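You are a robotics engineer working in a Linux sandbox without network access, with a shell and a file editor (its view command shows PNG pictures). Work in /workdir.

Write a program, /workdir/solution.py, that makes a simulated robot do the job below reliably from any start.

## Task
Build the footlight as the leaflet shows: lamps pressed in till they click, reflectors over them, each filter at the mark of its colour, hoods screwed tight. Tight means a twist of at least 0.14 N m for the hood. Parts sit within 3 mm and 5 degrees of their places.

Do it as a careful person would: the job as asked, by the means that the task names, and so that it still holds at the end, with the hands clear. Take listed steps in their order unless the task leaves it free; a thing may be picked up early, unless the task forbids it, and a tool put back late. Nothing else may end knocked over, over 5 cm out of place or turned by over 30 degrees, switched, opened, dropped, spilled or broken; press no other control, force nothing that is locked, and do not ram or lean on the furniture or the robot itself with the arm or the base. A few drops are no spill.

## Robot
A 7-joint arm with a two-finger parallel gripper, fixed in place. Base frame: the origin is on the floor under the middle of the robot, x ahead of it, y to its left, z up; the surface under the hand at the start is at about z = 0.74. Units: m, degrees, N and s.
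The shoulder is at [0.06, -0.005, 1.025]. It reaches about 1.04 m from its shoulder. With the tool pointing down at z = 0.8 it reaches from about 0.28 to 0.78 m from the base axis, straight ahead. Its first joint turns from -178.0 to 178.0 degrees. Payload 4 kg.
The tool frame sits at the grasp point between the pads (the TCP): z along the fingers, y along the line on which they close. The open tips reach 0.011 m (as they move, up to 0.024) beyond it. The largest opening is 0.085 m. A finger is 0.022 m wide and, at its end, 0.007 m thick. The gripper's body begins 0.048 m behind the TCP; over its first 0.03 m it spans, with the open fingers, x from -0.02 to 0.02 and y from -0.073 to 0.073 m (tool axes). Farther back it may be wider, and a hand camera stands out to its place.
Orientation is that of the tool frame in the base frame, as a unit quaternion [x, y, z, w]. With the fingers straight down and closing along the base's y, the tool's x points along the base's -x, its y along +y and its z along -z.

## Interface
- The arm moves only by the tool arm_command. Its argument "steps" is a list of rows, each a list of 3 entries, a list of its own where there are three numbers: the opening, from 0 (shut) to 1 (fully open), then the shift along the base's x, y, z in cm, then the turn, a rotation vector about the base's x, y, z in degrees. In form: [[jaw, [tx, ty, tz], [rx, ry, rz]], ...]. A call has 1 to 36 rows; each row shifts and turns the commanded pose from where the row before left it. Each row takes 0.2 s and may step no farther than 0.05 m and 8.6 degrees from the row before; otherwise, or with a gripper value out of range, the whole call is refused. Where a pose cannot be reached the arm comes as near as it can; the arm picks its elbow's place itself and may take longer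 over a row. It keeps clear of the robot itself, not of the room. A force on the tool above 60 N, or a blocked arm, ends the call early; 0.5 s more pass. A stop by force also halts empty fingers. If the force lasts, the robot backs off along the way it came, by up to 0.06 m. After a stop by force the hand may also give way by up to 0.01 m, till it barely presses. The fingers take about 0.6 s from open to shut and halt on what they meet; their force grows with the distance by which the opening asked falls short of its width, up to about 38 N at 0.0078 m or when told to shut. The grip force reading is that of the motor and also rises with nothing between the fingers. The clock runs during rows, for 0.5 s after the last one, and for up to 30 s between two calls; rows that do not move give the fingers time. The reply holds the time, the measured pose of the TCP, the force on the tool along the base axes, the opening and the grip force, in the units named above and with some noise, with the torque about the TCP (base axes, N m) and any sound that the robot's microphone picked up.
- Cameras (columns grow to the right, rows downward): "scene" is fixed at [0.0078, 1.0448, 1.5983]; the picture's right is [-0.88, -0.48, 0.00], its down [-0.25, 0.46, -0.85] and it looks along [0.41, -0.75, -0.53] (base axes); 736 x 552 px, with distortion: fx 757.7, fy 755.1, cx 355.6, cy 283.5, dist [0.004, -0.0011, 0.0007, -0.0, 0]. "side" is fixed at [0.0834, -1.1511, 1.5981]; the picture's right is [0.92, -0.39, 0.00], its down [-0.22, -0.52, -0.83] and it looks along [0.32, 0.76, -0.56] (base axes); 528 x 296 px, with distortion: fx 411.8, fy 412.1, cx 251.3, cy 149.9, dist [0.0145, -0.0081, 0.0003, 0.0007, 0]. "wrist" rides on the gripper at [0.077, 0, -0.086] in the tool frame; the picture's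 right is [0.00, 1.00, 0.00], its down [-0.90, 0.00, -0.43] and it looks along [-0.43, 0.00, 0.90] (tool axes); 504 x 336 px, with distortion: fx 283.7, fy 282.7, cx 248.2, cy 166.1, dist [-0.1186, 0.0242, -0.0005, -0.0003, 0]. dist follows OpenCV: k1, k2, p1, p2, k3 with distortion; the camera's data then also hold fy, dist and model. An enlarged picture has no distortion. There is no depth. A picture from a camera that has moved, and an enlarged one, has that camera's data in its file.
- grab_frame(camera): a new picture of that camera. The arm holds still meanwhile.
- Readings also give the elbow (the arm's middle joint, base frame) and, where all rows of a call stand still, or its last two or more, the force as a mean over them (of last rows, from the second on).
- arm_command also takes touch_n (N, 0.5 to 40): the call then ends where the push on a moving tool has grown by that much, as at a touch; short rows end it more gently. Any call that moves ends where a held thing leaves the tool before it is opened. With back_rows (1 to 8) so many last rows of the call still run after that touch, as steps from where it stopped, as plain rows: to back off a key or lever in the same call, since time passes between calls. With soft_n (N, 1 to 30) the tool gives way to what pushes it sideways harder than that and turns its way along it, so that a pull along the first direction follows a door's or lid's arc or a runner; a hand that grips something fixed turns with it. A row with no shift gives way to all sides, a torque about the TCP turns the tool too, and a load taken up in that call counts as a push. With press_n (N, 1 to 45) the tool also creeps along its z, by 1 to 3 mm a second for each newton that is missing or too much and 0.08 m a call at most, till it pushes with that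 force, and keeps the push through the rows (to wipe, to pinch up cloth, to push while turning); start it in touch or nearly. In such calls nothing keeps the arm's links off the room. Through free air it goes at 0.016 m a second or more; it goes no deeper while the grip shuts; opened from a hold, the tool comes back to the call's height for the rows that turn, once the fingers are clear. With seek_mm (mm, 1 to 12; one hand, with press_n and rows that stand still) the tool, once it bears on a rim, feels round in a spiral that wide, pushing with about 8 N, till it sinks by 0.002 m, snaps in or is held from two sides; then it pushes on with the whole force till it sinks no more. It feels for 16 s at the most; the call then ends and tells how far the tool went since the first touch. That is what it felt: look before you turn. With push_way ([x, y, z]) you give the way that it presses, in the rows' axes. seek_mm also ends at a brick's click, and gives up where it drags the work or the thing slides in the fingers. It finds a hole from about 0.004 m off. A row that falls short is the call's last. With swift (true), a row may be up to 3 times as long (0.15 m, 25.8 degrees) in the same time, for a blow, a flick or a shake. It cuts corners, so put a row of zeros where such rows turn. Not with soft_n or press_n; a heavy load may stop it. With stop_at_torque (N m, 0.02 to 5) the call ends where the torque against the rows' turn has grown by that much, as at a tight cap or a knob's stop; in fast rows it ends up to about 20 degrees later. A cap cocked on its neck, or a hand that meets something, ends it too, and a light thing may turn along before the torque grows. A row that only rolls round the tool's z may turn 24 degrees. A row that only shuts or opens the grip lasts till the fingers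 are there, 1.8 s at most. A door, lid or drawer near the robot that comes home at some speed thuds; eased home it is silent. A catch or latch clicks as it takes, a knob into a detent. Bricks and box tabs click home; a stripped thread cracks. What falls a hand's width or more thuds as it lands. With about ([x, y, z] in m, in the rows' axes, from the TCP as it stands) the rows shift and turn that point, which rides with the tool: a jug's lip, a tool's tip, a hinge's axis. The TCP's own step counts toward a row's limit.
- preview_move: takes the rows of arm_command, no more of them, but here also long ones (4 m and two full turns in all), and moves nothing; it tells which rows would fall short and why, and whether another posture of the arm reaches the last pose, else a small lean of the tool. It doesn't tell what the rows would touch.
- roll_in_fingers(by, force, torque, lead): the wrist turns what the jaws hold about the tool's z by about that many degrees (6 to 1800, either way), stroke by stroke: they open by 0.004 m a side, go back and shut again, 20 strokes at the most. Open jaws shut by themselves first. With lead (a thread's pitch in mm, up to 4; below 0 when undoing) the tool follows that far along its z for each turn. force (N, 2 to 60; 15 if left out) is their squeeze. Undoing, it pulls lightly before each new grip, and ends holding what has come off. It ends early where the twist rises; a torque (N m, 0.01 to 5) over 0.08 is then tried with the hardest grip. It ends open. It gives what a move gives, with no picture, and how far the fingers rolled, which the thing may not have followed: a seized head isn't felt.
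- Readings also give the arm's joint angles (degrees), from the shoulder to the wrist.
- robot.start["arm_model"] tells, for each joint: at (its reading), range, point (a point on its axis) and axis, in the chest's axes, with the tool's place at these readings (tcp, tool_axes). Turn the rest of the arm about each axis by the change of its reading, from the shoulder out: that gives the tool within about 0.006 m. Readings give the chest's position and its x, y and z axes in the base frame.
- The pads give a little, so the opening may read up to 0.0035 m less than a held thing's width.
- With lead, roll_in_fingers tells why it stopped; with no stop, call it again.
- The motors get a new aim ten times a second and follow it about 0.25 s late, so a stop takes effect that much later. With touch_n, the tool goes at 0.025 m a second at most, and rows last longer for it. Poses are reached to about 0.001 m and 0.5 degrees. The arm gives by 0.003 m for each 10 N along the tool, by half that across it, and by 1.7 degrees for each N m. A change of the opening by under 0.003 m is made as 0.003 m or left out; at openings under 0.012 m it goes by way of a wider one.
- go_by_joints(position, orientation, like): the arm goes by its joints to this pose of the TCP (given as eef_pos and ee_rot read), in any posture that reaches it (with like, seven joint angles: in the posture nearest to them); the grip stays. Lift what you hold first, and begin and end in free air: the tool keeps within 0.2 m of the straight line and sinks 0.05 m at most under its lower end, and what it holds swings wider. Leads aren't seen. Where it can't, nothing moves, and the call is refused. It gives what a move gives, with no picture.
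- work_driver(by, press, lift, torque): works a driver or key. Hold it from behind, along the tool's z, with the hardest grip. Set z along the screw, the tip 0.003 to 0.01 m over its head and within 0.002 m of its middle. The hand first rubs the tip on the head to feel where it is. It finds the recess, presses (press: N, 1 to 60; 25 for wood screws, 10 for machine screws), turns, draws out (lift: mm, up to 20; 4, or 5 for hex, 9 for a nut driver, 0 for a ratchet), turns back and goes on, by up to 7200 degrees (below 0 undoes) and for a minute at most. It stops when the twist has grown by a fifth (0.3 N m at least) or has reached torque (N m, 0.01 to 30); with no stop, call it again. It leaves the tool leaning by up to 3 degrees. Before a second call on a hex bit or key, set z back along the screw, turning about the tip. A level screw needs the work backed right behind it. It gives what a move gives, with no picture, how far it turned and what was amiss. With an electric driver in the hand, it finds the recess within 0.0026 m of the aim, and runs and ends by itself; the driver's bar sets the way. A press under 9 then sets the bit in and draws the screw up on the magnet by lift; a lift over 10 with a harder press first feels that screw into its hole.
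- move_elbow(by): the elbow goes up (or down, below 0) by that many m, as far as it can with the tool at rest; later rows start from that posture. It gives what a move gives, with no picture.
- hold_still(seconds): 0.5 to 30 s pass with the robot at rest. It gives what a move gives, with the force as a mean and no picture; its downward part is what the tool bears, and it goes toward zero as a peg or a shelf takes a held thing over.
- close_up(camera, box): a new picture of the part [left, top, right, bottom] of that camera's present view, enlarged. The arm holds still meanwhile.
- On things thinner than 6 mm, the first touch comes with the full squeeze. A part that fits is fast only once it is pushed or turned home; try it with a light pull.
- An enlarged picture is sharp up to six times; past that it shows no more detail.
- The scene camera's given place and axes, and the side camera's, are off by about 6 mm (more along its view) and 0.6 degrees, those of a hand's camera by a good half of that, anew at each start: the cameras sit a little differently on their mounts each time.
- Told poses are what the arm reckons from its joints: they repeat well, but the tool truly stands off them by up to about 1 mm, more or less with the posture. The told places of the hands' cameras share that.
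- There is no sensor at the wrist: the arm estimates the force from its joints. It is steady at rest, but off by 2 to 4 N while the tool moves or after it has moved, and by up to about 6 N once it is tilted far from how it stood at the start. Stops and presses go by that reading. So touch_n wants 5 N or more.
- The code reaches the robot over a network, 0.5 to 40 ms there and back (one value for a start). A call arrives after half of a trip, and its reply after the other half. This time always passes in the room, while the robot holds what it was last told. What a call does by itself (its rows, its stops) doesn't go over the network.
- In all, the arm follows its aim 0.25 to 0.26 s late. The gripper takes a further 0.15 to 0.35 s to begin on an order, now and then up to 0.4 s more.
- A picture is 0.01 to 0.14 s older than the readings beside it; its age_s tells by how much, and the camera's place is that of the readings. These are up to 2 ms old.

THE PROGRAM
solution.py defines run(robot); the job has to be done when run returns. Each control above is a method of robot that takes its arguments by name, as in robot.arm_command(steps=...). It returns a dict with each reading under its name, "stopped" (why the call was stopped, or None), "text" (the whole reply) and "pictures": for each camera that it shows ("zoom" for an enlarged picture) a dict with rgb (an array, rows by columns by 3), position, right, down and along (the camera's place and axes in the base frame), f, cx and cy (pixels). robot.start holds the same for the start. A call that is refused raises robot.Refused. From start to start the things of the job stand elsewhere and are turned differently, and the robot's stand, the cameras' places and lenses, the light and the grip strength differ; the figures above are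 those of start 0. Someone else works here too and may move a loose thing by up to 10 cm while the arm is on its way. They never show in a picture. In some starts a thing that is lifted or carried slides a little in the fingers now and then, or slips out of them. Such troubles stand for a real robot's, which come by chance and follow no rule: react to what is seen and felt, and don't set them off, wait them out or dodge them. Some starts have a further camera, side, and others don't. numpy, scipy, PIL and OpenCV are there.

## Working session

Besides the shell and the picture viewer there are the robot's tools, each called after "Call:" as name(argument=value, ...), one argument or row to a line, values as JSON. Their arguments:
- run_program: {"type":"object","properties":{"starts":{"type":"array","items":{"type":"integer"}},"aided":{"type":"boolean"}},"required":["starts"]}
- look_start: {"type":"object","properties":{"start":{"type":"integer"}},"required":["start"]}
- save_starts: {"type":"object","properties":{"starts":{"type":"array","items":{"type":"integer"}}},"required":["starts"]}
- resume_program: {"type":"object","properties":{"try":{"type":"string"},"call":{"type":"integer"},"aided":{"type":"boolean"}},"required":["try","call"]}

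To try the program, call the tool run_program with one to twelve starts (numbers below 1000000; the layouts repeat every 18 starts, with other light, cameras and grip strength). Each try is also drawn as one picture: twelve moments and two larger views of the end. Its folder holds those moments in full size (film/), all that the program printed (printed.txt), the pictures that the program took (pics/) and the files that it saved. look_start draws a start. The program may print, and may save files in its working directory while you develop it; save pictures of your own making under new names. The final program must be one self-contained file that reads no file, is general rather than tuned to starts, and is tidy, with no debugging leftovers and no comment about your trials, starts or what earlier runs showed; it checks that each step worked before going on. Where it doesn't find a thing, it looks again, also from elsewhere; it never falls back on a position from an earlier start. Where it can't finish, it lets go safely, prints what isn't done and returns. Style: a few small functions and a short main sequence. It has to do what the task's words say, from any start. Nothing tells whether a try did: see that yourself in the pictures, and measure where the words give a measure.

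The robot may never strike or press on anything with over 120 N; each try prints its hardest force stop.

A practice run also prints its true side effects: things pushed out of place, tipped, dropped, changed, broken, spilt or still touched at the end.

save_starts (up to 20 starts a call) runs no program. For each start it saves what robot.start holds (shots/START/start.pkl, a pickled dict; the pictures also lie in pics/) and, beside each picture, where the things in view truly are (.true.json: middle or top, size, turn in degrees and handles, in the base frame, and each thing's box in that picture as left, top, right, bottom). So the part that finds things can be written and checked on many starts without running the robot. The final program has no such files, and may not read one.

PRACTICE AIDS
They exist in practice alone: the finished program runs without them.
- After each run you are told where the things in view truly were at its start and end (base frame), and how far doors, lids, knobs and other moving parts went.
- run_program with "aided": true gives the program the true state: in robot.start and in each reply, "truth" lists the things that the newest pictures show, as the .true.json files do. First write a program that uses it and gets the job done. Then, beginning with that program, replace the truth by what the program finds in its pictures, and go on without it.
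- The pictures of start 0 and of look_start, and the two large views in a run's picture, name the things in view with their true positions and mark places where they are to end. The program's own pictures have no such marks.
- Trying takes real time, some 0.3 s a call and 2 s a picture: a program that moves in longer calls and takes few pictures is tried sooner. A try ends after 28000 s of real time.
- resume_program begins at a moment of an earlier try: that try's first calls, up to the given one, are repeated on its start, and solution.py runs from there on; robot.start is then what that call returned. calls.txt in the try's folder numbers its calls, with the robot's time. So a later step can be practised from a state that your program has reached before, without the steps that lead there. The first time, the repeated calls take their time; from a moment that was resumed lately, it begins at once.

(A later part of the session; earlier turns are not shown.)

```bash
cd /workdir; cat src/v2/c_map.py src/v2/d_arm.py
```

```text
# ---------------------------------------------------------------- mapping the table

CELL = 2 * MM
GRID = np.stack(np.meshgrid(np.arange(0.15, 1.05, CELL), np.arange(-0.9, 0.8, CELL), TABLE, indexing="ij"), -1)[:, :, 0]
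FINGER_SHADOW = MM * np.array([(x, side * y, z) for x in (-13, 13) for side in (-1, 1)
                               for y, z in [(14, 27), (38, -20), (75, -55)]])
# Colours as multiples of the table's own colour.
COLOURS = {"red": (1.1, 0.36, 0.37), "green": (0.37, 0.9, 0.6), "blue": (0.34, 0.6, 1.3), "yellow": (1.3, 1.15, 0.42)}
TINTS = {**COLOURS, "table": (0.95, 0.95, 0.95), "pale": (1.1, 1.2, 1.42), "grey": (0.52, 0.56, 0.66),
         "black": (0.22, 0.24, 0.26)}
WOOD = (1.1, 0.88, 0.7)


def tint(colours, tints=TINTS):
    """The names of the nearest tints; hue counts for more than brightness."""
    misses = colours[..., None, :] - np.log(list(tints.values()), dtype=np.float32)
    misses -= 0.75 * misses.mean(-1, keepdims=True)
    names = np.array(list(tints))[(misses ** 2).sum(-1).argmin(-1)]
    return np.where(np.isnan(colours[..., 0]), "unseen", names)


def cell_of(points):
    return tuple(np.clip((points[..., k] - GRID[0, 0, k]) / CELL + 0.5, 0, GRID.shape[k] - 1).astype(int) for k in (0, 1))


def summits(image, least):
    """The cells where the image peaks above a value, the highest first."""
    cells = np.argwhere((image > least) & (image == ndimage.maximum_filter(image, 11)))
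    return sorted(map(tuple, cells), key=lambda cell: -image[cell])


def main_patch(mask, thinnest=5):
    """The convex hull of the mask's large patches, leaving out strips of fewer cells."""
    patches, count = ndimage.label(ndimage.grey_opening(mask, size=thinnest))
    sizes = np.bincount(patches.ravel())
    hull = np.zeros(mask.shape)
    if count:
        cells = np.argwhere((patches > 0).T & (sizes > sizes[1:].max() / 8)[patches.T])
        cv2.fillConvexPoly(hull, cv2.convexHull(cells.astype(np.int32)), 1)
    return hull > 0


class Survey:
    """The table from above. A thing's top is sharp where the views are laid together at its height."""

    def __init__(self, pictures, mount):
        self.views = [View(picture, mount) for picture in pictures]
        for view in self.views:
            view.hide(view.picture["tcp"] + FINGER_SHADOW @ view.picture["tool"].T)
        self.white = np.float32(0)
        central = (abs(GRID[..., 0] - 0.55) < 0.2) & (abs(GRID[..., 1] + 0.1) < 0.4)
        self.white = np.nanmedian(self.fused(0)[central], axis=0)
        self.ground = tint(self.fused(0.005), {**TINTS, "wood": WOOD})
        self.table = ndimage.binary_erosion(main_patch(self.ground == "table", 31), iterations=7)

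    def layers(self, height):
        return np.array([cv2.remap(view.log, view.project(GRID + height * UP), None, cv2.INTER_LINEAR,
                                   borderValue=[np.nan] * 3) - self.white for view in self.views])

    def fused(self, height):
        """The median of the views that show each cell."""
        layers = np.sort(self.layers(height), axis=0)
        last = np.maximum(np.isfinite(layers).sum(0, keepdims=True) - 1, 0)
        return (np.take_along_axis(layers, last // 2, 0) + np.take_along_axis(layers, (last + 1) // 2, 0))[0] / 2

    def rings(self, height, radii, within):
        """Yields the places of circles at a height, with the tints inside them."""
        ways = []
        for layer in self.layers(height):
            dx, dy = np.gradient(cv2.GaussianBlur(layer, (5, 5), 0.8), axis=(0, 1))
            ways.append(((dx + 1j * dy) ** 2).sum(-1) / ((dx ** 2 + dy ** 2).sum(-1) + 0.03 ** 2))
        ways = np.nan_to_num(np.nanmean(ways, axis=0))
        dx, dy = np.mgrid[-16:17, -16:17] * CELL / MM
        weights = sum(np.exp(-0.35 * (np.hypot(dx, dy) - radius) ** 2) for radius in radii)
        kernel = weights / weights.sum() * np.exp(2j * np.arctan2(dy, dx))
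        scores = cv2.filter2D(ways.real, -1, kernel.real) + cv2.filter2D(ways.imag, -1, kernel.imag)
        colours = self.fused(height)
        for cell in summits(scores * within, 0.55):
            yield GRID[cell], str(tint(np.nanmedian(colours[apart(GRID, GRID[cell]) < 15 * MM], axis=0)))

    def sockets(self):
        """The housing's four sockets, each with the colour of its mark; none unless all are found."""
        found = [at for at, _ in self.rings(BOSS - TABLE, [22], self.table)]
        marks = tint(self.fused(DECK - TABLE))
        for first, last in itertools.permutations(found, 2):
            row = np.linspace(first, last, 4)
            if abs(apart(first, last) - 3 * PITCH) < 15 * MM and cdist(row, found).min(1).max() < 8 * MM:
                colours = [str(marks[cell_of(at + 42 * MM * unit(np.cross(UP, last - first)))]) for at in row]
                if set(colours) == set(COLOURS):
                    return [Part("socket", at + (BOSS - TABLE) * UP, colour=name) for at, name in zip(row, colours)]
        return []

    def upright_parts(self, within):
        """The hoods, filters and reflectors that stand on the table."""
        parts = []
        for kind, height, radii, insides in [("hood", 0.06, [17.8, 27], ["black"]), ("filter", 0.012, [21.7], COLOURS),
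                                             ("reflector", 0.039, [19, 22], ["grey"])]:
            for at, inside in self.rings(height, radii, within):
                if inside in insides and all(apart(at, part.foot) > 0.04 for part in parts):
                    parts.append(Part(kind, at, colour=inside if kind == "filter" else ""))
        return parts

    def lamps(self, height, within):
        """The places of small bright spots at a height."""
        bright = np.fmax(self.fused(height)[..., 2], 0)
        spots = cv2.GaussianBlur(bright, (0, 0), 2) - cv2.GaussianBlur(bright, (0, 0), 7)
        return [GRID[cell] + 8 * MM * UP for cell in summits(spots * within, 0.21)]

    def blots(self, known, within):
        """The places where something other than the known parts hides the table, the plainest first."""
        for view, part in itertools.product(self.views, known):
            view.hide(part.middle + 1.15 * (part.points(10) - part.middle))
        colours = self.fused(0.02)
        bare = np.float32(within & (tint(colours) == "table"))[..., None]
        usual = cv2.blur(np.nan_to_num(colours) * bare, (91, 91)) / cv2.blur(bare, (91, 91))[..., None]
        odd = np.minimum(np.nan_to_num(abs(colours - usual).max(-1)), 0.4) * within
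        return [GRID[cell] for cell in summits(cv2.GaussianBlur(odd, (0, 0), 6), 0.16)]


class Bench:
    """What is on the table: loose parts, blots that may be fallen parts, bare places and fixed things."""

    def __init__(self, survey, sockets, stacks):
        centre, along = (sockets[0].foot + sockets[-1].foot) / 2, unit(sockets[-1].foot - sockets[0].foot)
        housing = (abs((GRID - centre) @ along) < 0.18) & (abs((GRID - centre) @ np.cross(UP, along)) < 0.055)
        room = survey.table & ~housing
        leaflet = main_patch((survey.ground == "pale") & room)
        rack = main_patch((survey.ground == "wood") & room)
        room &= ~leaflet
        self.parts = survey.upright_parts(room)
        for part in self.parts:
            room &= apart(GRID, part.foot) > part.radius + 4 * MM
        self.parts += [Part("lamp", at) for at in survey.lamps(0.033, room & rack)]
        self.parts += [Part("lamp", at - 15 * MM * X, X) for at in survey.lamps(0.01, room & ~rack)]
        self.blots = survey.blots(self.parts + stacks, ndimage.binary_erosion(room & ~rack, iterations=5))
        self.bare = ndimage.distance_transform_edt(room & (survey.ground == "table")) * CELL
        self.inland = ndimage.distance_transform_edt(survey.table) * CELL
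        slope = np.minimum(0.02 + 3 * CELL * np.cumsum(leaflet, axis=0), 0.28)
        self.fixed = np.select([leaflet, housing, rack], [TABLE + slope, DECK, TABLE + 0.016]).astype(np.float32)


class Relief:
    """How high things stand on the table, widened by several margins (mm)."""

    def __init__(self, heights, parts):
        heights = heights.copy()
        for part in parts:
            points = part.points(1.6)
            np.maximum.at(heights, cell_of(points), points[:, 2].astype(np.float32))
        self.widened = {margin: cv2.dilate(heights, cv2.getStructuringElement(cv2.MORPH_ELLIPSE, (margin + 1,) * 2))
                        for margin in (2, 4, 6, 10, 14)}

    def under(self, points, margin=14):
        return self.widened[margin][cell_of(points)]

    def room(self, points):
        """The margin by which the points clear everything; the lowest ones need it only sideways."""
        rise = (points[:, 2] - points[:, 2].min()) / 4
        return max((margin for margin in self.widened
                    if (points[:, 2] - np.minimum(rise, margin * MM) > self.under(points, margin)).all()), default=0)


# ---------------------------------------------------------------- the arm

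CAMERA = np.array([0.077, 0, -0.086])
CRUISE = TABLE + 0.18
STILL = [[0, 0, 0], [0, 0, 0]]


def tip_reach(gap):
    """How far the finger tips stand out beyond the TCP."""
    return np.interp(gap / MM, [16, 44, 56, 70, 85], [24, 21.5, 19, 15.7, 11]) * MM


@functools.cache
def hand_points(gap):
    """Points on the fingers, the gripper and the camera, in the tool frame."""
    pad, tip = gap / 2 / MM, tip_reach(gap) / MM
    boxes = [((-11, 11), (pad, pad + 8), (tip - 18, tip)), ((-11, 11), (pad, pad + 18), (tip - 37, tip - 20)),
             ((-15, 15), (pad, pad + 31), (tip - 62, tip - 44)), ((-20, 20), (0, 73), (-78, -48)),
             ((-58, 38), (0, 38), (-120, -70)), ((64, 90), (0, 15), (-111, -85)), ((-45, 72), (0, 46), (-200, -125))]
    points = np.array([point for box in boxes for point in
                       itertools.product(*(np.linspace(low, high, int((high - low) / 14) + 2) for low, high in box))])
    return np.vstack([points, points * [1, -1, 1]]) * MM


def placed(points, poses):
    """Points of the tool frame in the base frame, for one pose or several."""
    return poses[..., None, :3] + points @ attitude(poses[..., 3], poses[..., 4]).swapaxes(-1, -2)


def raised(pose, by):
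    return pose + [0, 0, by, 0, 0]


def polar(pose):
    """A pose as radius, azimuth, height, yaw from the radius, and tilt."""
    return np.array([np.hypot(*pose[:2]), bearing(pose), pose[2], wrapped(pose[3] - bearing(pose)), pose[4]])


def route(start, goal):
    """Poses from over the start to over the goal, round the base and inside the leaflet's distance."""
    ends = np.maximum([polar(start), polar(goal)], [0, -360, CRUISE, -360, -30])
    near = np.minimum(ends, [0.66, 360, 2, 360, 360])
    middle = near.mean(0) * [1, 1, 1, 1, max(0, 1 - abs(near[1, 3] - near[0, 3]) / 90)]
    corners = [ends[0], *np.linspace(near[0], middle, 3), *np.linspace(middle, near[1], 3)[1:], ends[1]]
    return [np.array([*heading(azimuth)[:2] * r, z, azimuth + yaw, tilt]) for r, azimuth, z, yaw, tilt in corners]


def track(start, via, goal, straighten):
    """Poses a row apart, by way of a place; the hand may straighten meanwhile."""
    corners = np.array([start[:2], via[:2], goal[:2]])
    gone = np.cumsum([0, *apart(corners[1:], corners[:-1]) + 1e-6])
    first, last = polar(start), polar(goal)
    share = np.linspace(0, 1, int(max(gone[-1] / 0.024, *abs(last - first)[3:] / 7)) + 2)
    places = np.column_stack([np.interp(share * gone[-1], gone, column) for column in corners.T])
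    height, yaw, tilt = (first[2:] + np.outer(share, last[2:] - first[2:])).T
    return np.column_stack([places, height, bearing(places) + yaw, tilt * (1 - straighten * np.sin(np.pi * share))])


def viewing(point, yaw, tilt, distance):
    """The pose from which the camera sees the point just past the finger tips."""
    return np.array([*point - attitude(yaw, tilt) @ (CAMERA + distance * np.array([-0.28, 0, 0.96])), yaw, tilt])


class Arm:
    def __init__(self, robot):
        self.robot, self.reading = robot, robot.start
        self.camera = robot.start["pictures"]["wrist"]
        self.shoulder = np.add(robot.start["chest position"], robot.start["arm_model"]["point"][1])
        self.mount = np.zeros(6)
        self.opening = robot.start["finger_gap"]
        self.aim, self.aim_turn = self.tcp, Rotation.from_matrix(self.tool)
        self.sounds = ""

    @property
    def tcp(self):
        return np.array(self.reading["eef_pos"], float)

    @property
    def tool(self):
        return Rotation.from_quat(self.reading["ee_rot"]).as_matrix()

    @property
    def pose(self):
        yaw = bearing(self.tool[:, 1]) + 90
        return np.array([*self.tcp, yaw, np.degrees(np.arcsin(self.tool[2, 0]))])

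    @property
    def gap(self):
        return self.reading["finger_gap"]

    @property
    def wound(self):
        """Whether the elbow has swung far round or the wrist has flipped over."""
        joints = self.reading["joint angles"]
        return abs(joints[2]) > 80 or abs(joints[4]) > 100 or joints[5] < 0

    def stretch(self, poses):
        """How far the wrist is from the shoulder."""
        return np.linalg.norm(placed(-0.31 * UP[None], poses)[..., 0, :] - self.shoulder, axis=-1)

    def note(self, reading):
        """Keep a reply. Rows count from the commanded pose, so that is reckoned along and checked here."""
        self.reading = reading
        self.sounds += str(reading.get("heard", ""))
        miss, twist = self.tcp - self.aim, (Rotation.from_matrix(self.tool) * self.aim_turn.inv()).as_rotvec()
        share = 1 if np.linalg.norm(miss) > 1.5 * MM or np.linalg.norm(twist) > 0.02 else 0.3
        self.aim, self.aim_turn = self.aim + share * miss, Rotation.from_rotvec(share * twist) * self.aim_turn
        return reading

    def rows(self, poses, stride):
        """Rows that lead from the commanded pose through the poses."""
        rows, at, tool = [], self.aim, self.aim_turn.as_matrix()
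        for pose in poses:
            turn = Rotation.from_matrix(attitude(*pose[3:]) @ tool.T).as_rotvec(degrees=True)
            count = int(max(np.linalg.norm(pose[:3] - at), np.linalg.norm(turn) / 200) / stride) + 1
            rows += [[((pose[:3] - at) * 100 / count).tolist(), (turn / count).tolist()]] * count
            at, tool = pose[:3], attitude(*pose[3:])
        return rows

    def command(self, rows, **options):
        for shift, turn in rows:
            self.aim = self.aim + np.array(shift) / 100
            self.aim_turn = Rotation.from_rotvec(turn, degrees=True) * self.aim_turn
        return self.note(self.robot.arm_command(steps=[[min(self.opening / 0.085, 1), *row] for row in rows], **options))

    def can_follow(self, poses):
        rows = self.rows([*poses[:-1][::len(poses) // 24 + 1], poses[-1]], stride=0.5)
        return "would fall short" not in self.robot.preview_move(steps=[[1, *row] for row in rows])

    def sweep(self, poses):
        """Go through free air, as near to the poses as the arm can."""
        rows = self.rows(poses, stride=0.04)
        for first in range(0, len(rows), 36):
            if self.command(rows[first:first + 36])["stopped"]:
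                raise Mishap(self.reading["stopped"])

    def move(self, *poses):
        """As sweep, but the last pose has to be reached."""
        for legs in (poses, poses[-1:], poses[-1:]):
            self.sweep(legs)
            if np.linalg.norm(self.tcp - poses[-1][:3]) < 1.5 * MM:
                return
        if np.linalg.norm(self.tcp - poses[-1][:3]) > 5 * MM:
            raise Mishap("the arm fell short")

    def rise(self):
        if self.tcp[2] < CRUISE - 0.01:
            self.sweep(route(self.pose, self.pose)[:1])

    def travel(self, pose):
        """Go up, across, and down to the pose."""
        if apart(pose, self.tcp) < 0.01 and max(abs(polar(pose) - polar(self.pose))[3:]) < 10:
            return self.move(pose)
        self.rise()
        self.sweep(route(self.pose, pose))
        if apart(pose, self.tcp) > 0.01:
            raise Mishap("the arm fell short")
        self.move(pose)

    def lower(self, pose):
        """Go gently till the pose or a touch; returns the height that is left."""
        self.command(self.rows([pose], stride=5 * MM), touch_n=6)
        return self.tcp[2] - pose[2]

    def press(self, force, shifts, **options):
        """Push down, a little towards the base since the loaded arm gives outwards."""
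        way = unit(-UP - 0.15 * heading(bearing(self.tcp)))
        rows = [[(100 * shift).tolist(), [0, 0, 0]] for shift in shifts]
        return self.command(rows, press_n=force, push_way=way.tolist(), **options)

    def roll(self, degrees):
        return self.note(self.robot.roll_in_fingers(by=degrees, force=15, torque=0.3, lead=2.5))

    def grip(self, opening):
        self.opening = opening
        self.command([STILL])

    def unwind(self):
        """Take up a plain posture over the table, with the camera facing outwards."""
        self.rise()
        azimuth = bearing(self.tcp)
        for radius, yaw, tilt in [(0.42, self.pose[3], 0), (0.55, azimuth, 60), (0.45, azimuth, 30)]:
            place = heading(azimuth) * radius + (TABLE + 0.36) * UP
            self.sweep([np.array([*place, yaw, tilt])])
            turn = Rotation.from_matrix(attitude(azimuth, tilt)).as_quat()
            with contextlib.suppress(self.robot.Refused):
                return self.note(self.robot.go_by_joints(position=place.tolist(), orientation=turn.tolist(),
                                                         like=[azimuth, 10, 0, 95, 0, 75 - tilt, 0]))

    def picture(self, box):
        picture = self.robot.close_up(camera="wrist", box=[int(edge) for edge in box])["pictures"]["zoom"]
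        return {**picture, "tcp": self.tcp, "tool": self.tool}

    def overview(self):
        return self.picture([0, 0, *self.camera["rgb"].shape[1::-1]])

    def look(self, part, margin=12 * MM):
        """An enlarged view of the part."""
        eye = self.tcp + self.tool @ CAMERA
        along = self.tool @ [-0.43, 0, 0.9]
        axes = np.column_stack([self.tool[:, 1], np.cross(along, self.tool[:, 1]), along])
        seen = (part.middle - eye) @ axes - self.mount[:3]
        centre = seen[:2] / seen[2] * self.camera["f"] + [self.camera["cx"], self.camera["cy"]]
        half = np.array([1.5, 1]) * (max(part.radius, part.length / 2) + margin) / seen[2] * self.camera["f"]
        size = self.camera["rgb"].shape[1::-1]
        return View(self.picture([*np.maximum(centre - half, 0), *np.minimum(centre + half, size)]), self.mount)
```

```bash
cd /workdir; cat -n src/v2/e_job.py | sed -n 1,260p
```

```text
     1	# ---------------------------------------------------------------- grips
     2	
     3	# Heights in mm: of the finger tips over a standing part's lower end, and of the pads along a lying part.
     4	TIPS = {"lamp": 12, "reflector": 10, "filter": 3, "hood": 28}
     5	PADS = {"lamp": 19, "reflector": 25.5, "filter": 18.5, "hood": 43.5}
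     6	SLACK = 10 * MM
     7	YAWS = range(-135, 136, 15)
     8	TILTS = (-15, 0, 15, 30, 45, 60)
     9	# The (yaw, tilt) of slanting views.
    10	SLANTS = [(45, -25), (60, -25), (-135, -25), (45, 58), (30, 58), (20, 65)]
    11	
    12	
    13	def in_hand(part, pose):
    14	    """The part in the tool frame, once the fingers have shut on it."""
    15	    held = part.moved(-pose[:3]).moved(0, attitude(*pose[3:]).T)
    16	    axis = unit(held.axis * (Y if abs(held.axis[1]) > 0.7 else 1 - Y))
    17	    return replace(held, foot=held.middle * (1 - Y) - axis * held.length / 2, axis=axis)
    18	
    19	
    20	def endwise(held):
    21	    return abs(held.axis[1]) > 0.7
    22	
    23	
    24	def width(held):
    25	    return held.length if endwise(held) else 2 * held.radius
    26	
    27	
    28	def upright_tilt(held):
    29	    """The hand's tilt at which the held part stands upright."""
    30	    return 90 if endwise(held) else np.degrees(np.arctan2(held.axis[0], -held.axis[2]))
    31	
    32	
    33	def regrips(held):
    34	    """How often the part has to be put down before the hand can set it upright."""
    35	    return (abs(upright_tilt(held) - 5) + 33) // 90
    36	
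    37	
    38	def grasp(part, yaw, tilt):
    39	    """The pose in which the fingers, shut on the part, end at the right height."""
    40	    turn, held = attitude(yaw, tilt), in_hand(part, np.array([0, 0, 0, yaw, tilt]))
    41	    corner = 11 * MM * abs(turn[2]).sum()
    42	    if part.standing:
    43	        pads = part.middle + part.axis / part.axis[2] * (TIPS[part.kind] * MM + corner - part.length / 2)
    44	    else:
    45	        pads = part.middle + (part.radius - 8 * MM) * UP if endwise(held) else part.foot + part.axis * PADS[part.kind] * MM
    46	        pads[2] = max(pads[2], part.bottom + 1.5 * MM + corner)
    47	    return np.array([*pads - turn[:, 2] * (tip_reach(width(held)) - 11 * MM), yaw, tilt])
    48	
    49	
    50	def grasps(part):
    51	    yaws = bearing(part.foot) + np.array(YAWS) if part.standing else bearing(part.axis) + np.arange(0, 360, 90)
    52	    return [grasp(part, yaw, tilt) for yaw in yaws for tilt in TILTS]
    53	
    54	
    55	def setting(held, foot, yaw):
    56	    """The pose in which the held part stands upright on a place."""
    57	    return np.array([*foot - attitude(yaw, upright_tilt(held)) @ held.foot, yaw, upright_tilt(held)])
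    58	
    59	
    60	def layings(held, spot, yaw):
    61	    """The poses that leave the held part standing or lying on a spot."""
    62	    for tilt in wrapped(upright_tilt(held) + np.arange(0, 360, 90)):
    63	        if -52 < tilt < 70:
    64	            part = held.moved(0, attitude(yaw, tilt))
    65	            yield np.array([*spot - [*part.middle[:2], part.bottom], yaw, tilt])
    66	
    67	
    68	# ---------------------------------------------------------------- the job
    69	
    70	STEPS = ["lamp", "click", "reflector", "filter", "hood", "twist"]
    71	# The leaflet's picture to which each step belongs.
    72	STAGE = dict(zip(STEPS, [1, 1, 2, 3, 4, 4]))
    73	# The height of a part's foot over the boss after each step, in mm.
    74	SEAT = {"lamp": 3.7, "click": 2.5, "reflector": 0.3, "filter": 35.2, "hood": -1, "twist": -6.7}
    75	# The least score of a part that is really there.
    76	SURE = {"socket": 0.5, "lamp": 0.35, "reflector": 0.45, "filter": 0.45, "hood": 0.45}
    77	
    78	
    79	def on_socket(socket, step):
    80	    """The part of this step, as it sits afterwards."""
    81	    kind = {"click": "lamp", "twist": "hood"}.get(step, step)
    82	    return Part(kind, socket.foot + SEAT[step] * MM * UP, colour=socket.colour if kind == "filter" else "")
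    83	
    84	
    85	def alike(parts, model):
    86	    return [part for part in parts if (part.kind, part.colour) == (model.kind, model.colour)]
    87	
    88	
    89	class Job:
    90	    def __init__(self, robot):
    91	        self.arm = Arm(robot)
    92	        self.done = {}
    93	        self.bench = self.held = self.lost = None
    94	        self.rounds = self.mishaps = 0
    95	
    96	    # Planning
    97	
    98	    def left(self):
    99	        """The sockets' steps that are still to do, in the leaflet's order."""
   100	        steps = [(socket, step) for socket, done in self.done.items() for step in STEPS[len(done):]]
   101	        return sorted(steps, key=lambda entry: STAGE[entry[1]])
   102	
   103	    def stacks(self, but=None):
   104	        return [part for socket, steps in self.done.items() if socket is not but
   105	                for part in [socket, *(on_socket(socket, step) for step in steps)]]
   106	
   107	    def relief(self, but=None):
   108	        """Everything that is in the way, leaving out one socket's stack."""
   109	        if not self.bench:
   110	            return Relief(np.zeros(GRID.shape[:2], np.float32), [])
   111	        return Relief(self.bench.fixed, self.bench.parts + self.stacks(but) + [Part("hood", at) for at in self.bench.blots])
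   112	
   113	    def effort(self, pose, opening, relief):
   114	        """How awkward a pose is for the arm and the hand; infinite where it can't be."""
   115	        least, most = np.sort(self.arm.stretch(np.array([pose, raised(pose, max(0, CRUISE - pose[2]))])))
   116	        if least < 0.24 or most > 0.72 or abs(polar(pose)[3]) > 140:
   117	            return np.inf
   118	        room = relief.room(placed(hand_points(round(opening, 3)), pose))
   119	        strain = max(0, most - 0.68) + max(0, 0.38 - least)
   120	        return 0.4 * abs(pose[4]) + 0.05 * abs(polar(pose)[3]) + 300 * strain - 3 * room if room else np.inf
   121	
   122	    def choose(self, poses, effort):
   123	        """The least awkward of the poses that the arm reaches."""
   124	        if self.arm.wound and not self.held:
   125	            self.arm.unwind()
   126	        efforts = np.array([effort(pose) for pose in poses])
   127	        for best in np.argsort(efforts)[:12]:
   128	            if efforts[best] < np.inf and self.arm.can_follow([*route(self.arm.pose, poses[best]), poses[best]]):
   129	                return poses[best]
   130	        raise Mishap("there is no room for the hand")
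   131	
   132	    def grasp_effort(self, part, relief):
   133	        def effort(pose):
   134	            held = in_hand(part, pose)
   135	            return self.effort(pose, width(held) + SLACK, relief) + 50 * regrips(held) + 20 * endwise(held)
   136	        return effort
   137	
   138	    def ways(self, goal):
   139	        """Ways for the held part to over the goal, those first from which it could fall least far."""
   140	        relief, start, ways = self.relief(), self.arm.pose, []
   141	        load = self.held.points(10)
   142	        body = np.vstack([load, hand_points(round(width(self.held), 3))[::3]])
   143	        vias = GRID[::25, ::25][self.bench.inland[::25, ::25] > 0.1]
   144	        vias = vias[apart(vias, start) + apart(vias, goal) < apart(start, goal) + 0.25]
   145	        for via, straighten in itertools.product([start, *vias], (0, 1)):
   146	            way = track(start, via, goal, straighten)
   147	            points = placed(body, way)
   148	            needed = way[:, 2] + (np.maximum(relief.under(points), TABLE) + 0.02 - points[..., 2]).max(1)
   149	            needed = ndimage.maximum_filter1d(needed, 3)
   150	            falls = needed - way[:, 2] + points[:, :len(load), 2].min(1) - TABLE
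   151	            falls += 0.1 * (self.bench.fixed[cell_of(way)] > 0)
   152	            way[:, 2] = needed
   153	            if 0.24 < self.arm.stretch(way).min() and self.arm.stretch(way).max() < 0.725:
   154	                ways.append(((falls + 0.02).sum() + 0.5 * straighten, way))
   155	        return [way for _, way in sorted(ways, key=lambda entry: entry[0])]
   156	
   157	    # Looking
   158	
   159	    def look_round(self):
   160	        """Pictures of the whole table, each time from somewhat other places."""
   161	        self.rounds += 1
   162	        self.arm.unwind()
   163	        self.arm.grip(4 * MM)
   164	        pictures, rows = [], [(0.4, 0), (0.53, 21), (0.66, 42)]
   165	        for azimuth in np.array([-48, -20, 8, 36]) + wrapped((self.rounds - 1) * 137) / 25:
   166	            for radius, tilt in rows:
   167	                self.arm.move(np.array([*heading(azimuth)[:2] * radius, TABLE + 0.34, azimuth, tilt]))
   168	                pictures.append(self.arm.overview())
   169	            rows.reverse()
   170	        return pictures
   171	
   172	    def find_housing(self):
   173	        """Find the sockets, and measure them from two sides, which also shows how the camera sits."""
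   174	        arm, pictures, sightings = self.arm, self.look_round(), []
   175	        sockets = Survey(pictures, arm.mount).sockets()
   176	        if not sockets:
   177	            raise Mishap("the housing is not to be seen")
   178	        for yaw, distance, numbers in [(0, 0.3, [1]), (-80, 0.2, [0, 1, 2, 3]), (80, 0.2, [3, 2, 1, 0])]:
   179	            for number in numbers:
   180	                socket = sockets[number]
   181	                go = arm.travel if number == numbers[0] else arm.move
   182	                go(viewing(socket.foot, bearing(socket.foot) + yaw, -8 if yaw else 0, distance))
   183	                view = arm.look(socket)
   184	                seen = fit_in_depth(view, socket, range(-16, 17, 4), reach=12 * MM)
   185	                if seen.score < SURE["socket"]:
   186	                    raise Mishap("a socket is not clearly seen")
   187	                sightings.append((number, view, seen.foot))
   188	        arm.mount, feet = calibrate(sightings, len(sockets))
   189	        self.done = {replace(socket, foot=foot): [] for socket, foot in zip(sockets, feet)}
   190	        self.bench = Bench(Survey(pictures, arm.mount), list(self.done), [])
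   191	        for part in self.bench.parts:
   192	            part.score = float(part.standing)
   193	
   194	    def map_again(self):
   195	        """Map the table anew; of the parts that have not stayed put it isn't known how they rest."""
   196	        known = [part for part in self.bench.parts if part.score]
   197	        self.bench = Bench(Survey(self.look_round(), self.arm.mount), list(self.done), self.stacks())
   198	        for number, part in enumerate(self.bench.parts):
   199	            same = [old for old in known if old.kind == part.kind and apart(old.middle, part.middle) < 6 * MM]
   200	            self.bench.parts[number] = same[0] if same else part
   201	
   202	    def view_from(self, part, attitudes, reach):
   203	        """A view of the part and its surroundings, from the best of some (yaw, tilt) off the way out to it."""
   204	        relief = self.relief()
   205	        poses = [viewing(part.middle, bearing(part.middle) + yaw, tilt, 0.26) for yaw, tilt in attitudes]
   206	        self.arm.travel(self.choose(poses, lambda pose: self.effort(pose, self.arm.opening, relief)))
   207	        view = self.arm.look(part, reach + 0.015)
   208	        view.discount([other for other in self.stacks() if apart(other.middle, part.middle) < 0.15])
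   209	        return view
   210	
   211	    def inspect(self, part, reach=16 * MM):
   212	        """Find how a part rests near where it is thought to be; None if it isn't there."""
   213	        housing = abs(self.bench.fixed[apart(GRID, part.middle) < reach] - DECK) < MM
   214	        levels = [TABLE] * int(not housing.all()) + [DECK, BOSS + SEAT[part.kind] * MM] * int(housing.any())
   215	        part = part.resting(np.array([*part.middle[:2], np.mean(levels)]), X)
   216	        if part.kind == "lamp" and not housing.any():
   217	            seen = fit_at_rest([self.view_from(part, [(0, 0), (0, 20), (0, 40)], reach)], part, levels, reach)
   218	            if seen.score > SURE["lamp"] + 0.1:
   219	                return seen
   220	        views = [self.view_from(part, [(side * yaw, tilt) for yaw, tilt in SLANTS], reach) for side in (-1, 1)]
   221	        seen = fit_at_rest(views, part, levels, reach)
   222	        return seen if seen.score > SURE[part.kind] else None
   223	
   224	    def confirm(self, part, least):
   225	        """The part as it is seen now; it has to be about where it was."""
   226	        seen = fit([self.arm.look(part)], [part], pivots=[] if part.standing else [UP], reach=6 * MM)
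   227	        if seen.score < least:
   228	            raise Mishap(f"the {part.kind} is not where it was")
   229	        return seen
   230	
   231	    def check_held(self):
   232	        """Measure how the held part sits in the fingers. A lamp shows too faintly for more than a slide."""
   233	        arm = self.arm
   234	        part = self.held.moved(arm.tcp, arm.tool)
   235	        if part.kind == "lamp":
   236	            guesses = [part.moved(-slide * MM * UP) for slide in (0, 4, 8)]
   237	            seen = fit([arm.look(part)], guesses, (UP, 0.3 * arm.tool[:, 1]), reach=2 * MM)
   238	        else:
   239	            seen = fit_in_depth(arm.look(part, 20 * MM), part, range(-4, 17, 4), [arm.tool[:, 1]], reach=12 * MM)
   240	        if seen.score > SURE[part.kind]:
   241	            self.held = seen.moved(-arm.tcp).moved(0, arm.tool.T)
   242	        elif part.kind != "lamp":
   243	            raise Mishap(f"the {part.kind} sits askew in the fingers")
   244	
   245	    def misfit(self, part):
   246	        """How far the part is seen off its place or above it; infinite if it isn't there."""
   247	        seen = fit_in_depth(self.arm.look(part), part, [-6, -3, 0, 3], pivots=[X, Y], reach=6 * MM)
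   248	        if seen.score < SURE[part.kind]:
   249	            return np.inf
   250	        leaning = np.hypot(*seen.axis[:2]) * part.radius
   251	        return max(apart(seen.middle, part.middle), seen.middle[2] - part.middle[2], leaning)
   252	
   253	    # Handling
   254	
   255	    def pick(self, part):
   256	        """Shut the fingers on the part, looking again on the way down."""
   257	        arm = self.arm
   258	        pose = self.choose(grasps(part), self.grasp_effort(part, self.relief()))
   259	        gap = width(in_hand(part, pose))
   260	        tips = placed(hand_points(round(gap + SLACK, 3)), pose)[:, 2].min()
```

```bash
cd /workdir; cat -n src/v2/e_job.py | sed -n 260,500p; cat src/v2/z_dev.py; cat build.sh
```

```text
   260	        tips = placed(hand_points(round(gap + SLACK, 3)), pose)[:, 2].min()
   261	        arm.rise()
   262	        arm.grip(gap + SLACK)
   263	        arm.travel(raised(pose, part.points(6)[:, 2].max() + 0.012 - tips))
   264	        for least in (0.33, 0.2):
   265	            seen = self.confirm(part, least)
   266	            turn = 0 if part.standing else wrapped(bearing(seen.axis) - bearing(part.axis))
   267	            part, pose = seen, grasp(seen, pose[3] + turn, pose[4])
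   268	            if apart(pose, arm.tcp) > 0.7 * MM or abs(turn) > 2:
   269	                arm.move(np.array([*pose[:2], arm.aim[2], *pose[3:]]))
   270	            if arm.tcp[2] > pose[2] + 1.5 * MM and arm.lower(pose) > 2 * MM:
   271	                raise Mishap(f"the fingers met something beside the {part.kind}")
   272	        arm.grip(0)
   273	        self.held = in_hand(part, arm.pose)
   274	        if abs(arm.gap - gap) > 3 * MM:
   275	            self.let_go()
   276	            raise Mishap(f"the {part.kind} is not well in the fingers")
   277	
   278	    def carry(self, goal):
   279	        for way in self.ways(goal)[:20]:
   280	            if self.arm.can_follow(way):
   281	                return self.arm.move(*way)
   282	        self.arm.travel(raised(goal, max(0, CRUISE - goal[2])))
   283	
   284	    def let_go(self):
   285	        part = self.held.moved(self.arm.tcp, self.arm.tool)
   286	        self.arm.grip(max(width(self.held), self.arm.gap) + SLACK)
   287	        self.held = None
   288	        return replace(part, score=0.0)
   289	
   290	    def put_aside(self):
   291	        """Put the held part on a bare place, so that it is well to be taken up again."""
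   292	        relief, held = self.relief(), self.held
   293	
   294	        def effort(pose):
   295	            part = held.moved(pose[:3], attitude(*pose[3:]))
   296	            again = pose if part.standing else grasp(part, bearing(-part.axis), 45)
   297	            amiss = abs(part.axis[2] - (part.kind != "lamp")) + 2 * apart(pose, self.arm.tcp)
   298	            return 100 * amiss + sum(self.effort(at, min(2 * part.radius + 0.04, 0.085), relief) for at in (pose, again))
   299	
   300	        spots = GRID[::10, ::10][(self.bench.bare[::10, ::10] > 0.05) & (self.bench.inland[::10, ::10] > 0.12)]
   301	        spots = sorted(spots[abs(np.hypot(*spots.T[:2]) - 0.55) < 0.1], key=lambda spot: apart(spot, self.arm.tcp))
   302	        poses = [pose for spot in spots[:120:4] for yaw in YAWS for pose in layings(held, spot, bearing(spot) + yaw)]
   303	        pose = self.choose(poses, effort)
   304	        self.carry(pose)
   305	        self.arm.lower(raised(pose, -0.5 * MM))
   306	        part = self.let_go()
   307	        self.bench.parts.append(part)
   308	        return part
   309	
   310	    def take(self, part):
   311	        """Take a part from the table; a neighbour that leaves no room for the hand is put aside first."""
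   312	        self.bench.parts.remove(part)
   313	        if not part.score:
   314	            part = self.inspect(part)
   315	        if not part:
   316	            raise Mishap("a part is not where it was")
   317	        self.bench.blots = [at for at in self.bench.blots if apart(at, part.middle) > 0.04]
   318	        if min(map(self.grasp_effort(part, self.relief()), grasps(part))) == np.inf:
   319	            neighbours = [other for other in self.bench.parts if apart(other.middle, part.middle) < 0.1]
   320	            if neighbours:
   321	                neighbour = min(neighbours, key=lambda other: apart(other.middle, part.middle) - other.radius)
   322	                self.bench.parts.remove(neighbour)
   323	                self.bench.parts.append(part)
   324	                self.pick(neighbour if neighbour.score else self.inspect(neighbour) or neighbour)
   325	                self.put_aside()
   326	                self.bench.parts.remove(part)
   327	        self.pick(part)
   328	
   329	    def fetch(self, wanted):
   330	        """Take up such a part, held so that it can be set upright."""
   331	        fitting = alike(self.bench.parts, wanted)
   332	        if not fitting:
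   333	            self.lost = self.lost or wanted
   334	            raise Mishap(f"no {wanted.kind} is to be seen")
   335	        self.take(min(fitting, key=lambda part: np.hypot(*part.foot[:2])))
   336	        for _ in range(4):
   337	            if not regrips(self.held):
   338	                return
   339	            self.take(self.put_aside())
   340	        raise Mishap(f"the {wanted.kind} can't be turned upright")
   341	
   342	    def put_on(self, part, socket):
   343	        """Lower the held part to its place on the socket and let go."""
   344	        arm, relief = self.arm, self.relief(but=socket)
   345	        poses = [setting(self.held, part.foot, bearing(part.foot) + yaw) for yaw in YAWS]
   346	        pose = self.choose(poses, lambda pose: self.effort(pose, width(self.held) + SLACK, relief))
   347	        entry = self.relief().under(part.foot) - part.foot[2] + 5 * MM
   348	        self.carry(pose)
   349	        for _ in range(2):
   350	            self.check_held()
   351	            pose = setting(self.held, part.foot, pose[3])
   352	            arm.move(raised(pose, entry + 0.01), raised(pose, entry))
   353	            arm.sounds = ""
   354	            arm.lower(raised(pose, -3 * MM))
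   355	            left = arm.tcp[2] - pose[2]
   356	            if left > 2.5 * MM and part.kind != "filter" and arm.gap > 8 * MM:
   357	                felt = arm.press(9, np.zeros((6, 3)), seek_mm=5)["stopped"] or ""
   358	                left = arm.tcp[2] - pose[2]
   359	                if part.kind == "lamp" and "sank" in felt:
   360	                    left = min(left, 0)
   361	            if -2.4 * MM < left < (7 if part.kind == "filter" else 2.5) * MM or arm.gap < 8 * MM:
   362	                self.let_go()
   363	                return arm.move(raised(arm.pose, 0.045))
   364	            arm.move(raised(arm.pose, pose[2] + entry + 0.015 - arm.tcp[2]))
   365	        raise Mishap(f"the {part.kind} does not go in")
   366	
   367	    def over(self, part, socket, opening, turns=(0,)):
   368	        """The yaw in which the hand can take the part from straight above, also when turned."""
   369	        relief = self.relief(but=socket)
   370	        poses = [grasp(part, bearing(part.foot) + yaw, 0) for yaw in YAWS]
   371	        return self.choose(poses, lambda pose: sum(self.effort(pose + [0, 0, 0, turn, 0], opening, relief)
   372	                                                   for turn in turns))[3]
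   373	
   374	    def straighten(self, part, socket):
   375	        """Centre a part that sits askew by shutting the fingers on it from two sides."""
   376	        arm, opening = self.arm, 2 * part.radius + SLACK
   377	        yaw = self.over(part, socket, opening, turns=(0, 90))
   378	        for turn in (0, 90):
   379	            pose = raised(grasp(part, yaw + turn, 0), -6 * MM * (part.kind == "filter"))
   380	            arm.grip(opening + 4 * MM)
   381	            arm.travel(raised(pose, 0.05))
   382	            arm.lower(pose)
   383	            arm.grip(2 * part.radius - 2 * MM)
   384	            arm.grip(opening)
   385	        arm.move(raised(pose, 0.05))
   386	
   387	    def check_seat(self, part, socket):
   388	        """See that the part in view sits in its place, setting it right if need be."""
   389	        misfit = self.misfit(part)
   390	        if 2.2 * MM < misfit < np.inf:
   391	            self.straighten(part, socket)
   392	            misfit = self.misfit(part)
   393	        if misfit > 3.5 * MM:
   394	            self.lost = part
   395	            raise Mishap(f"the {part.kind} is not in its place")
   396	
   397	    def add(self, socket, step):
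   398	        part = on_socket(socket, step)
   399	        self.fetch(part)
   400	        self.put_on(part, socket)
   401	        self.check_seat(part, socket)
   402	
   403	    def press_home(self, socket, step):
   404	        """Press the lamp with the shut fingers, harder and harder, till it clicks."""
   405	        arm, lamp = self.arm, on_socket(socket, step)
   406	        pose = np.array([*lamp.foot + (lamp.length + tip_reach(0)) * UP, self.over(lamp, socket, 0), 0])
   407	        arm.grip(0)
   408	        arm.travel(raised(pose, 0.012))
   409	        if "snap" not in arm.sounds and arm.lower(raised(pose, -4 * MM)) < 1 * MM:
   410	            self.done[socket].pop()
   411	            self.lost = lamp
   412	            raise Mishap("the lamp is not in its socket")
   413	        circle = np.diff([0 * UP, *map(heading, range(0, 360, 60)), 0 * UP], axis=0)
   414	        for force, rocking in [(15, 0), (25, 0), (35, 0), (45, 0), (45, 1.5), (30, 2.5), (45, 2.5)]:
   415	            if "snap" not in arm.sounds:
   416	                drift = (arm.tcp - pose[:3] - 0.1 * MM * np.array(arm.reading["force"])) * (1 - UP)
   417	                arm.press(force, [-drift, *circle * rocking * MM])
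   418	        arm.move(raised(pose, 0.03))
   419	        if "snap" not in arm.sounds:
   420	            raise Mishap("the lamp has not clicked")
   421	
   422	    def screw(self, socket, step):
   423	        """Screw the hood down till it is tight."""
   424	        arm, hood = self.arm, on_socket(socket, "hood")
   425	        opening = 2 * hood.radius + SLACK
   426	        pose = raised(grasp(hood, self.over(hood, socket, opening), 0), 9 * MM)
   427	        arm.travel(raised(pose, 0.036))
   428	        if arm.lower(pose) > 2 * MM:
   429	            raise Mishap("the fingers met something beside the hood")
   430	        tight = any("torque" in (arm.roll(1200)["stopped"] or "") for _ in range(3))
   431	        arm.grip(opening)
   432	        arm.move(raised(arm.pose, 0.05))
   433	        if not tight or self.misfit(on_socket(socket, step)) > 2.5 * MM:
   434	            raise Mishap("the hood is not down and tight")
   435	
   436	    # Mishaps
   437	
   438	    def search(self, lost):
   439	        """Look for a part that the map lacks: at the blots, where it was last, and on the housing."""
   440	        def nearest(places):
   441	            return sorted(places, key=lambda at: apart(at, lost.middle))[:4]
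   442	
   443	        places = [(at, 16 * MM) for at in nearest(self.bench.blots) if self.bench.inland[cell_of(at)] > 0.01]
   444	        places += [(at, 45 * MM) for at in (lost.middle, *nearest(socket.foot for socket in self.done))]
   445	        for at, reach in places:
   446	            with contextlib.suppress(Mishap):
   447	                part = self.inspect(lost.resting(at, UP), reach)
   448	                if part:
   449	                    return part
   450	
   451	    def recover(self):
   452	        """After a mishap: free the hand, map the table anew, and find what has fallen."""
   453	        arm = self.arm
   454	        if self.held:
   455	            arm.grip(0)
   456	            self.lost = self.put_aside() if arm.gap > 8 * MM else self.held.moved(arm.tcp, arm.tool)
   457	            self.held = None
   458	        if self.bench:
   459	            self.map_again()
   460	        lost, needed = self.lost, [on_socket(socket, step) for socket, step in self.left() if step in PROFILE]
   461	        if lost and len(alike(self.bench.parts, lost)) < len(alike(needed, lost)):
   462	            part = self.search(lost)
   463	            if part:
   464	                self.bench.parts = [other for other in self.bench.parts if apart(other.middle, part.middle) > 0.025]
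   465	                self.bench.parts.append(part)
   466	                if part.bottom > DECK - 0.01:
   467	                    self.take(part)
   468	                    self.put_aside()
   469	        self.lost = None
   470	
   471	    def persist(self, action):
   472	        """Do something; after a mishap, set things right and try again."""
   473	        for attempt in range(min(8, 40 - self.mishaps)):
   474	            try:
   475	                if attempt:
   476	                    self.recover()
   477	                return action()
   478	            except (Mishap, self.arm.robot.Refused) as mishap:
   479	                self.mishaps += 1
   480	                print("Mishap:", mishap)
   481	        raise Mishap("too many mishaps")
   482	
   483	    def next_step(self):
   484	        socket, step = self.left()[0]
   485	        {"click": self.press_home, "twist": self.screw}.get(step, self.add)(socket, step)
   486	        self.done[socket].append(step)
   487	
   488	
   489	def run(robot):
   490	    warnings.simplefilter("ignore", RuntimeWarning)
   491	    job = Job(robot)
   492	    try:
   493	        job.persist(job.find_housing)
   494	        while job.left():
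   495	            job.persist(job.next_step)
   496	    except Mishap as mishap:
   497	        print("Not finished:", mishap)
   498	    job.arm.rise()


# ======== development logging only
import pickle as _pk, time as _tm, traceback as _tb, builtins as _bi
np.set_printoptions(precision=1, suppress=True, linewidth=200)
_T = open("trace.txt", "w"); _LOG = []; _S = {"n": 0, "depth": 0, "where": []}
def _say(*a): _bi.print(*a, file=_T, flush=True)
def print(*a):
    _bi.print("#%d" % _S["n"], *a); _say("!!!", *a)
_SKIP = ('t','eef_pos','ee_rot','force','moment','finger_gap','grasp_force','stopped','text','pictures','truth','joint angles','elbow','chest position','chest axes',"joints allow a turn about the tool's z of",'every row is in reach')
class _Robot:
    def __init__(s, r): s._r = r; s.start = r.start; s.Refused = r.Refused
    def __getattr__(s, name):
        def call(**k):
            _S["n"] += 1
            l = getattr(s._r, name)(**k)
            if name == "close_up": return l
            opt = {a: b for a, b in k.items() if a not in ("steps", "position", "orientation", "like", "push_way")}
            rest = {a: b for a, b in l.items() if a not in _SKIP}
            if name == "preview_move":
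                if rest: _say("  #%d preview" % _S["n"], rest)
            else:
                _say("  #%d" % _S["n"], name[:4], len(k.get("steps", [])), opt or "", "t%.0f" % l["t"], np.array(l["eef_pos"]) * 1000, "F", np.array(l.get("force", 0)), "gap %.1f" % (l["finger_gap"] * 1000), "q", [int(j) for j in l["joint angles"]], l["stopped"] or "", rest or "")
            return l
        return call
def _keep(pic):
    if "id" not in pic:
        pic["id"] = len(_LOG); q = dict(pic); q["jpg"] = cv2.imencode(".jpg", q.pop("rgb"), [1, 96, cv2.IMWRITE_JPEG_SAMPLING_FACTOR, cv2.IMWRITE_JPEG_SAMPLING_FACTOR_444])[1]
        q["fits"] = []; q["where"] = "/".join(_S["where"]); q["n"] = _S["n"]; _LOG.append(q)
    return _LOG[pic["id"]]
_fit = fit
def _logfit(views, g, r, t, reach=None):
    for view in views:
        q = _keep(view.picture); q["mount"] = _S["job"].arm.mount; q["fits"].append((r.kind, r.foot, r.axis, r.score)); q["guess"] = (g.kind, g.foot, g.axis); q["nviews"] = len(views); q["reach"] = reach
    _say("    fit[%d]" % q["id"], q["where"].split("/")[-1], r.kind, "%.2f" % r.score, r.middle * 1000, "d", (r.middle - g.middle) * 1000, "ax", (r.axis * 100).astype(int), "%.0fs" % (_tm.process_time() - t))
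    return q
def fit(views, guesses, *a, **k):
    t = _tm.process_time(); r = _fit(views, guesses, *a, **k)
    if not _S.get("quiet"): _logfit(views, _S.get("nominal", guesses[0]), r, t)
    return r
_far = fit_at_rest
def fit_at_rest(views, part, levels, reach, *a):
    t = _tm.process_time(); _S["quiet"] = 1; r = _far(views, part, levels, reach, *a); _S["quiet"] = 0
    q = _logfit(views, part, r, t, reach); q["levels"] = levels; q["stacks"] = [(p.kind, p.foot) for p in _S["job"].stacks()]
    return r
_fid = fit_in_depth
def fit_in_depth(view, part, *a, **k):
    _S["nominal"] = part; r = _fid(view, part, *a, **k); del _S["nominal"]; return r
def _wrap(cls, name):
    f = getattr(cls, name)
    def g(s, *a, **k):
        _S["where"].append(name); t = _tm.process_time()
        if name not in ("confirm", "check_held", "choose", "misfit", "ways"): _say("==", name, *[x if isinstance(x, str) else "%s %s %s" % (x.kind, x.colour, x.middle * 1000) for x in a if isinstance(x, (str, Part))])
        if name == "carry": _S["drop"] = _RNG.random() < INJECT * (0.3 if "recover" in _S["where"] or _S.get("last") else 1); _S["last"] = _S["drop"]
        try:
            r = f(s, *a, **k)
            if name == "look_round":
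                for p in r: _keep(p)["mount"] = s.arm.mount
            if name == "choose": _say("    chose psi %.0f tilt %.0f stretch %.2f %.0fs" % (*polar(r)[3:], s.arm.stretch(r), _tm.process_time() - t))
            if name == "ways": _say("    ways", len(r), "%.0fs" % (_tm.process_time() - t), *([(placed(s.held.points(10), r[0])[..., 2].min(1) * 100 - 74).round().astype(int)] if r else []))
            if name in ("find_housing", "map_again") and s.bench:
                if name == "find_housing": _say("    mount", s.arm.mount * [1e3, 1e3, 1e3, 573, 573, 573], [(p.colour, p.foot * 1000) for p in s.done])
                _say("    parts", *["%s%s%s%s" % (p.colour[:1], p.kind[0], "?" * int(not p.score), (p.middle * 1000).astype(int)[:2]) for p in s.bench.parts], "blots", *[(b * 1000).astype(int)[:2] for b in s.bench.blots])
            return r
        finally:
            _S["where"].pop()
            if name == "carry": _S["drop"] = False
    setattr(cls, name, g)
for _n in "look_round find_housing map_again confirm inspect check_held choose pick put_aside fetch put_on press_home screw recover misfit straighten carry ways search".split():
    if hasattr(Job, _n): _wrap(Job, _n)
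INJECT = 0.0
_RNG = np.random.default_rng(_tm.time_ns() % 2 ** 32)
_cmd = Arm.command
def _command(s, rows, **k):
    if _S.get("drop") and len(rows) > 2:
        _S["drop"] = False; n = int(_RNG.integers(1 if _RNG.random() < 0.6 else max(1, len(rows) - 5), len(rows))); j = min((s.gap + 0.012) / 0.085, 1)
        s.note(s.robot.arm_command(steps=[[0, *r] for r in rows[:max(n - 2, 0)]] + [[j, *r] for r in rows[max(n - 2, 0):n + 1]]))
        s.aim, s.aim_turn = s.tcp, Rotation.from_matrix(s.tool)
        s.reading["stopped"] = "INJECTED drop of %s in row %d/%d at %s" % (_S["job"].held.kind, n, len(rows), (s.tcp * 1000).astype(int)); return s.reading
    return _cmd(s, rows, **k)
Arm.command = _command
_init = Job.__init__
def _i(s, r): _init(s, r); _S["job"] = s
Job.__init__ = _i
_run = run
def run(robot):
    t = _tm.time()
    try: _run(_Robot(robot))
    except Exception:
        _say(_tb.format_exc()); _bi.print(_tb.format_exc()[-600:])
    _pk.dump(_LOG, open("log.pkl", "wb")); _bi.print("real %.0f s, cpu %.0f s" % (_tm.time() - t, _tm.process_time()))
#!/bin/sh
# ./build.sh dev [drop probability] -> with logging ; ./build.sh -> final
cd /workdir; if [ "$1" = dev ]; then cat src/v2/[a-z]_*.py | sed "s/^INJECT = .*/INJECT = ${2:-0}/" > solution.py; else cat src/v2/[a-y]_*.py > solution.py; fi; python3 -m py_compile solution.py && rm -rf __pycache__
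```

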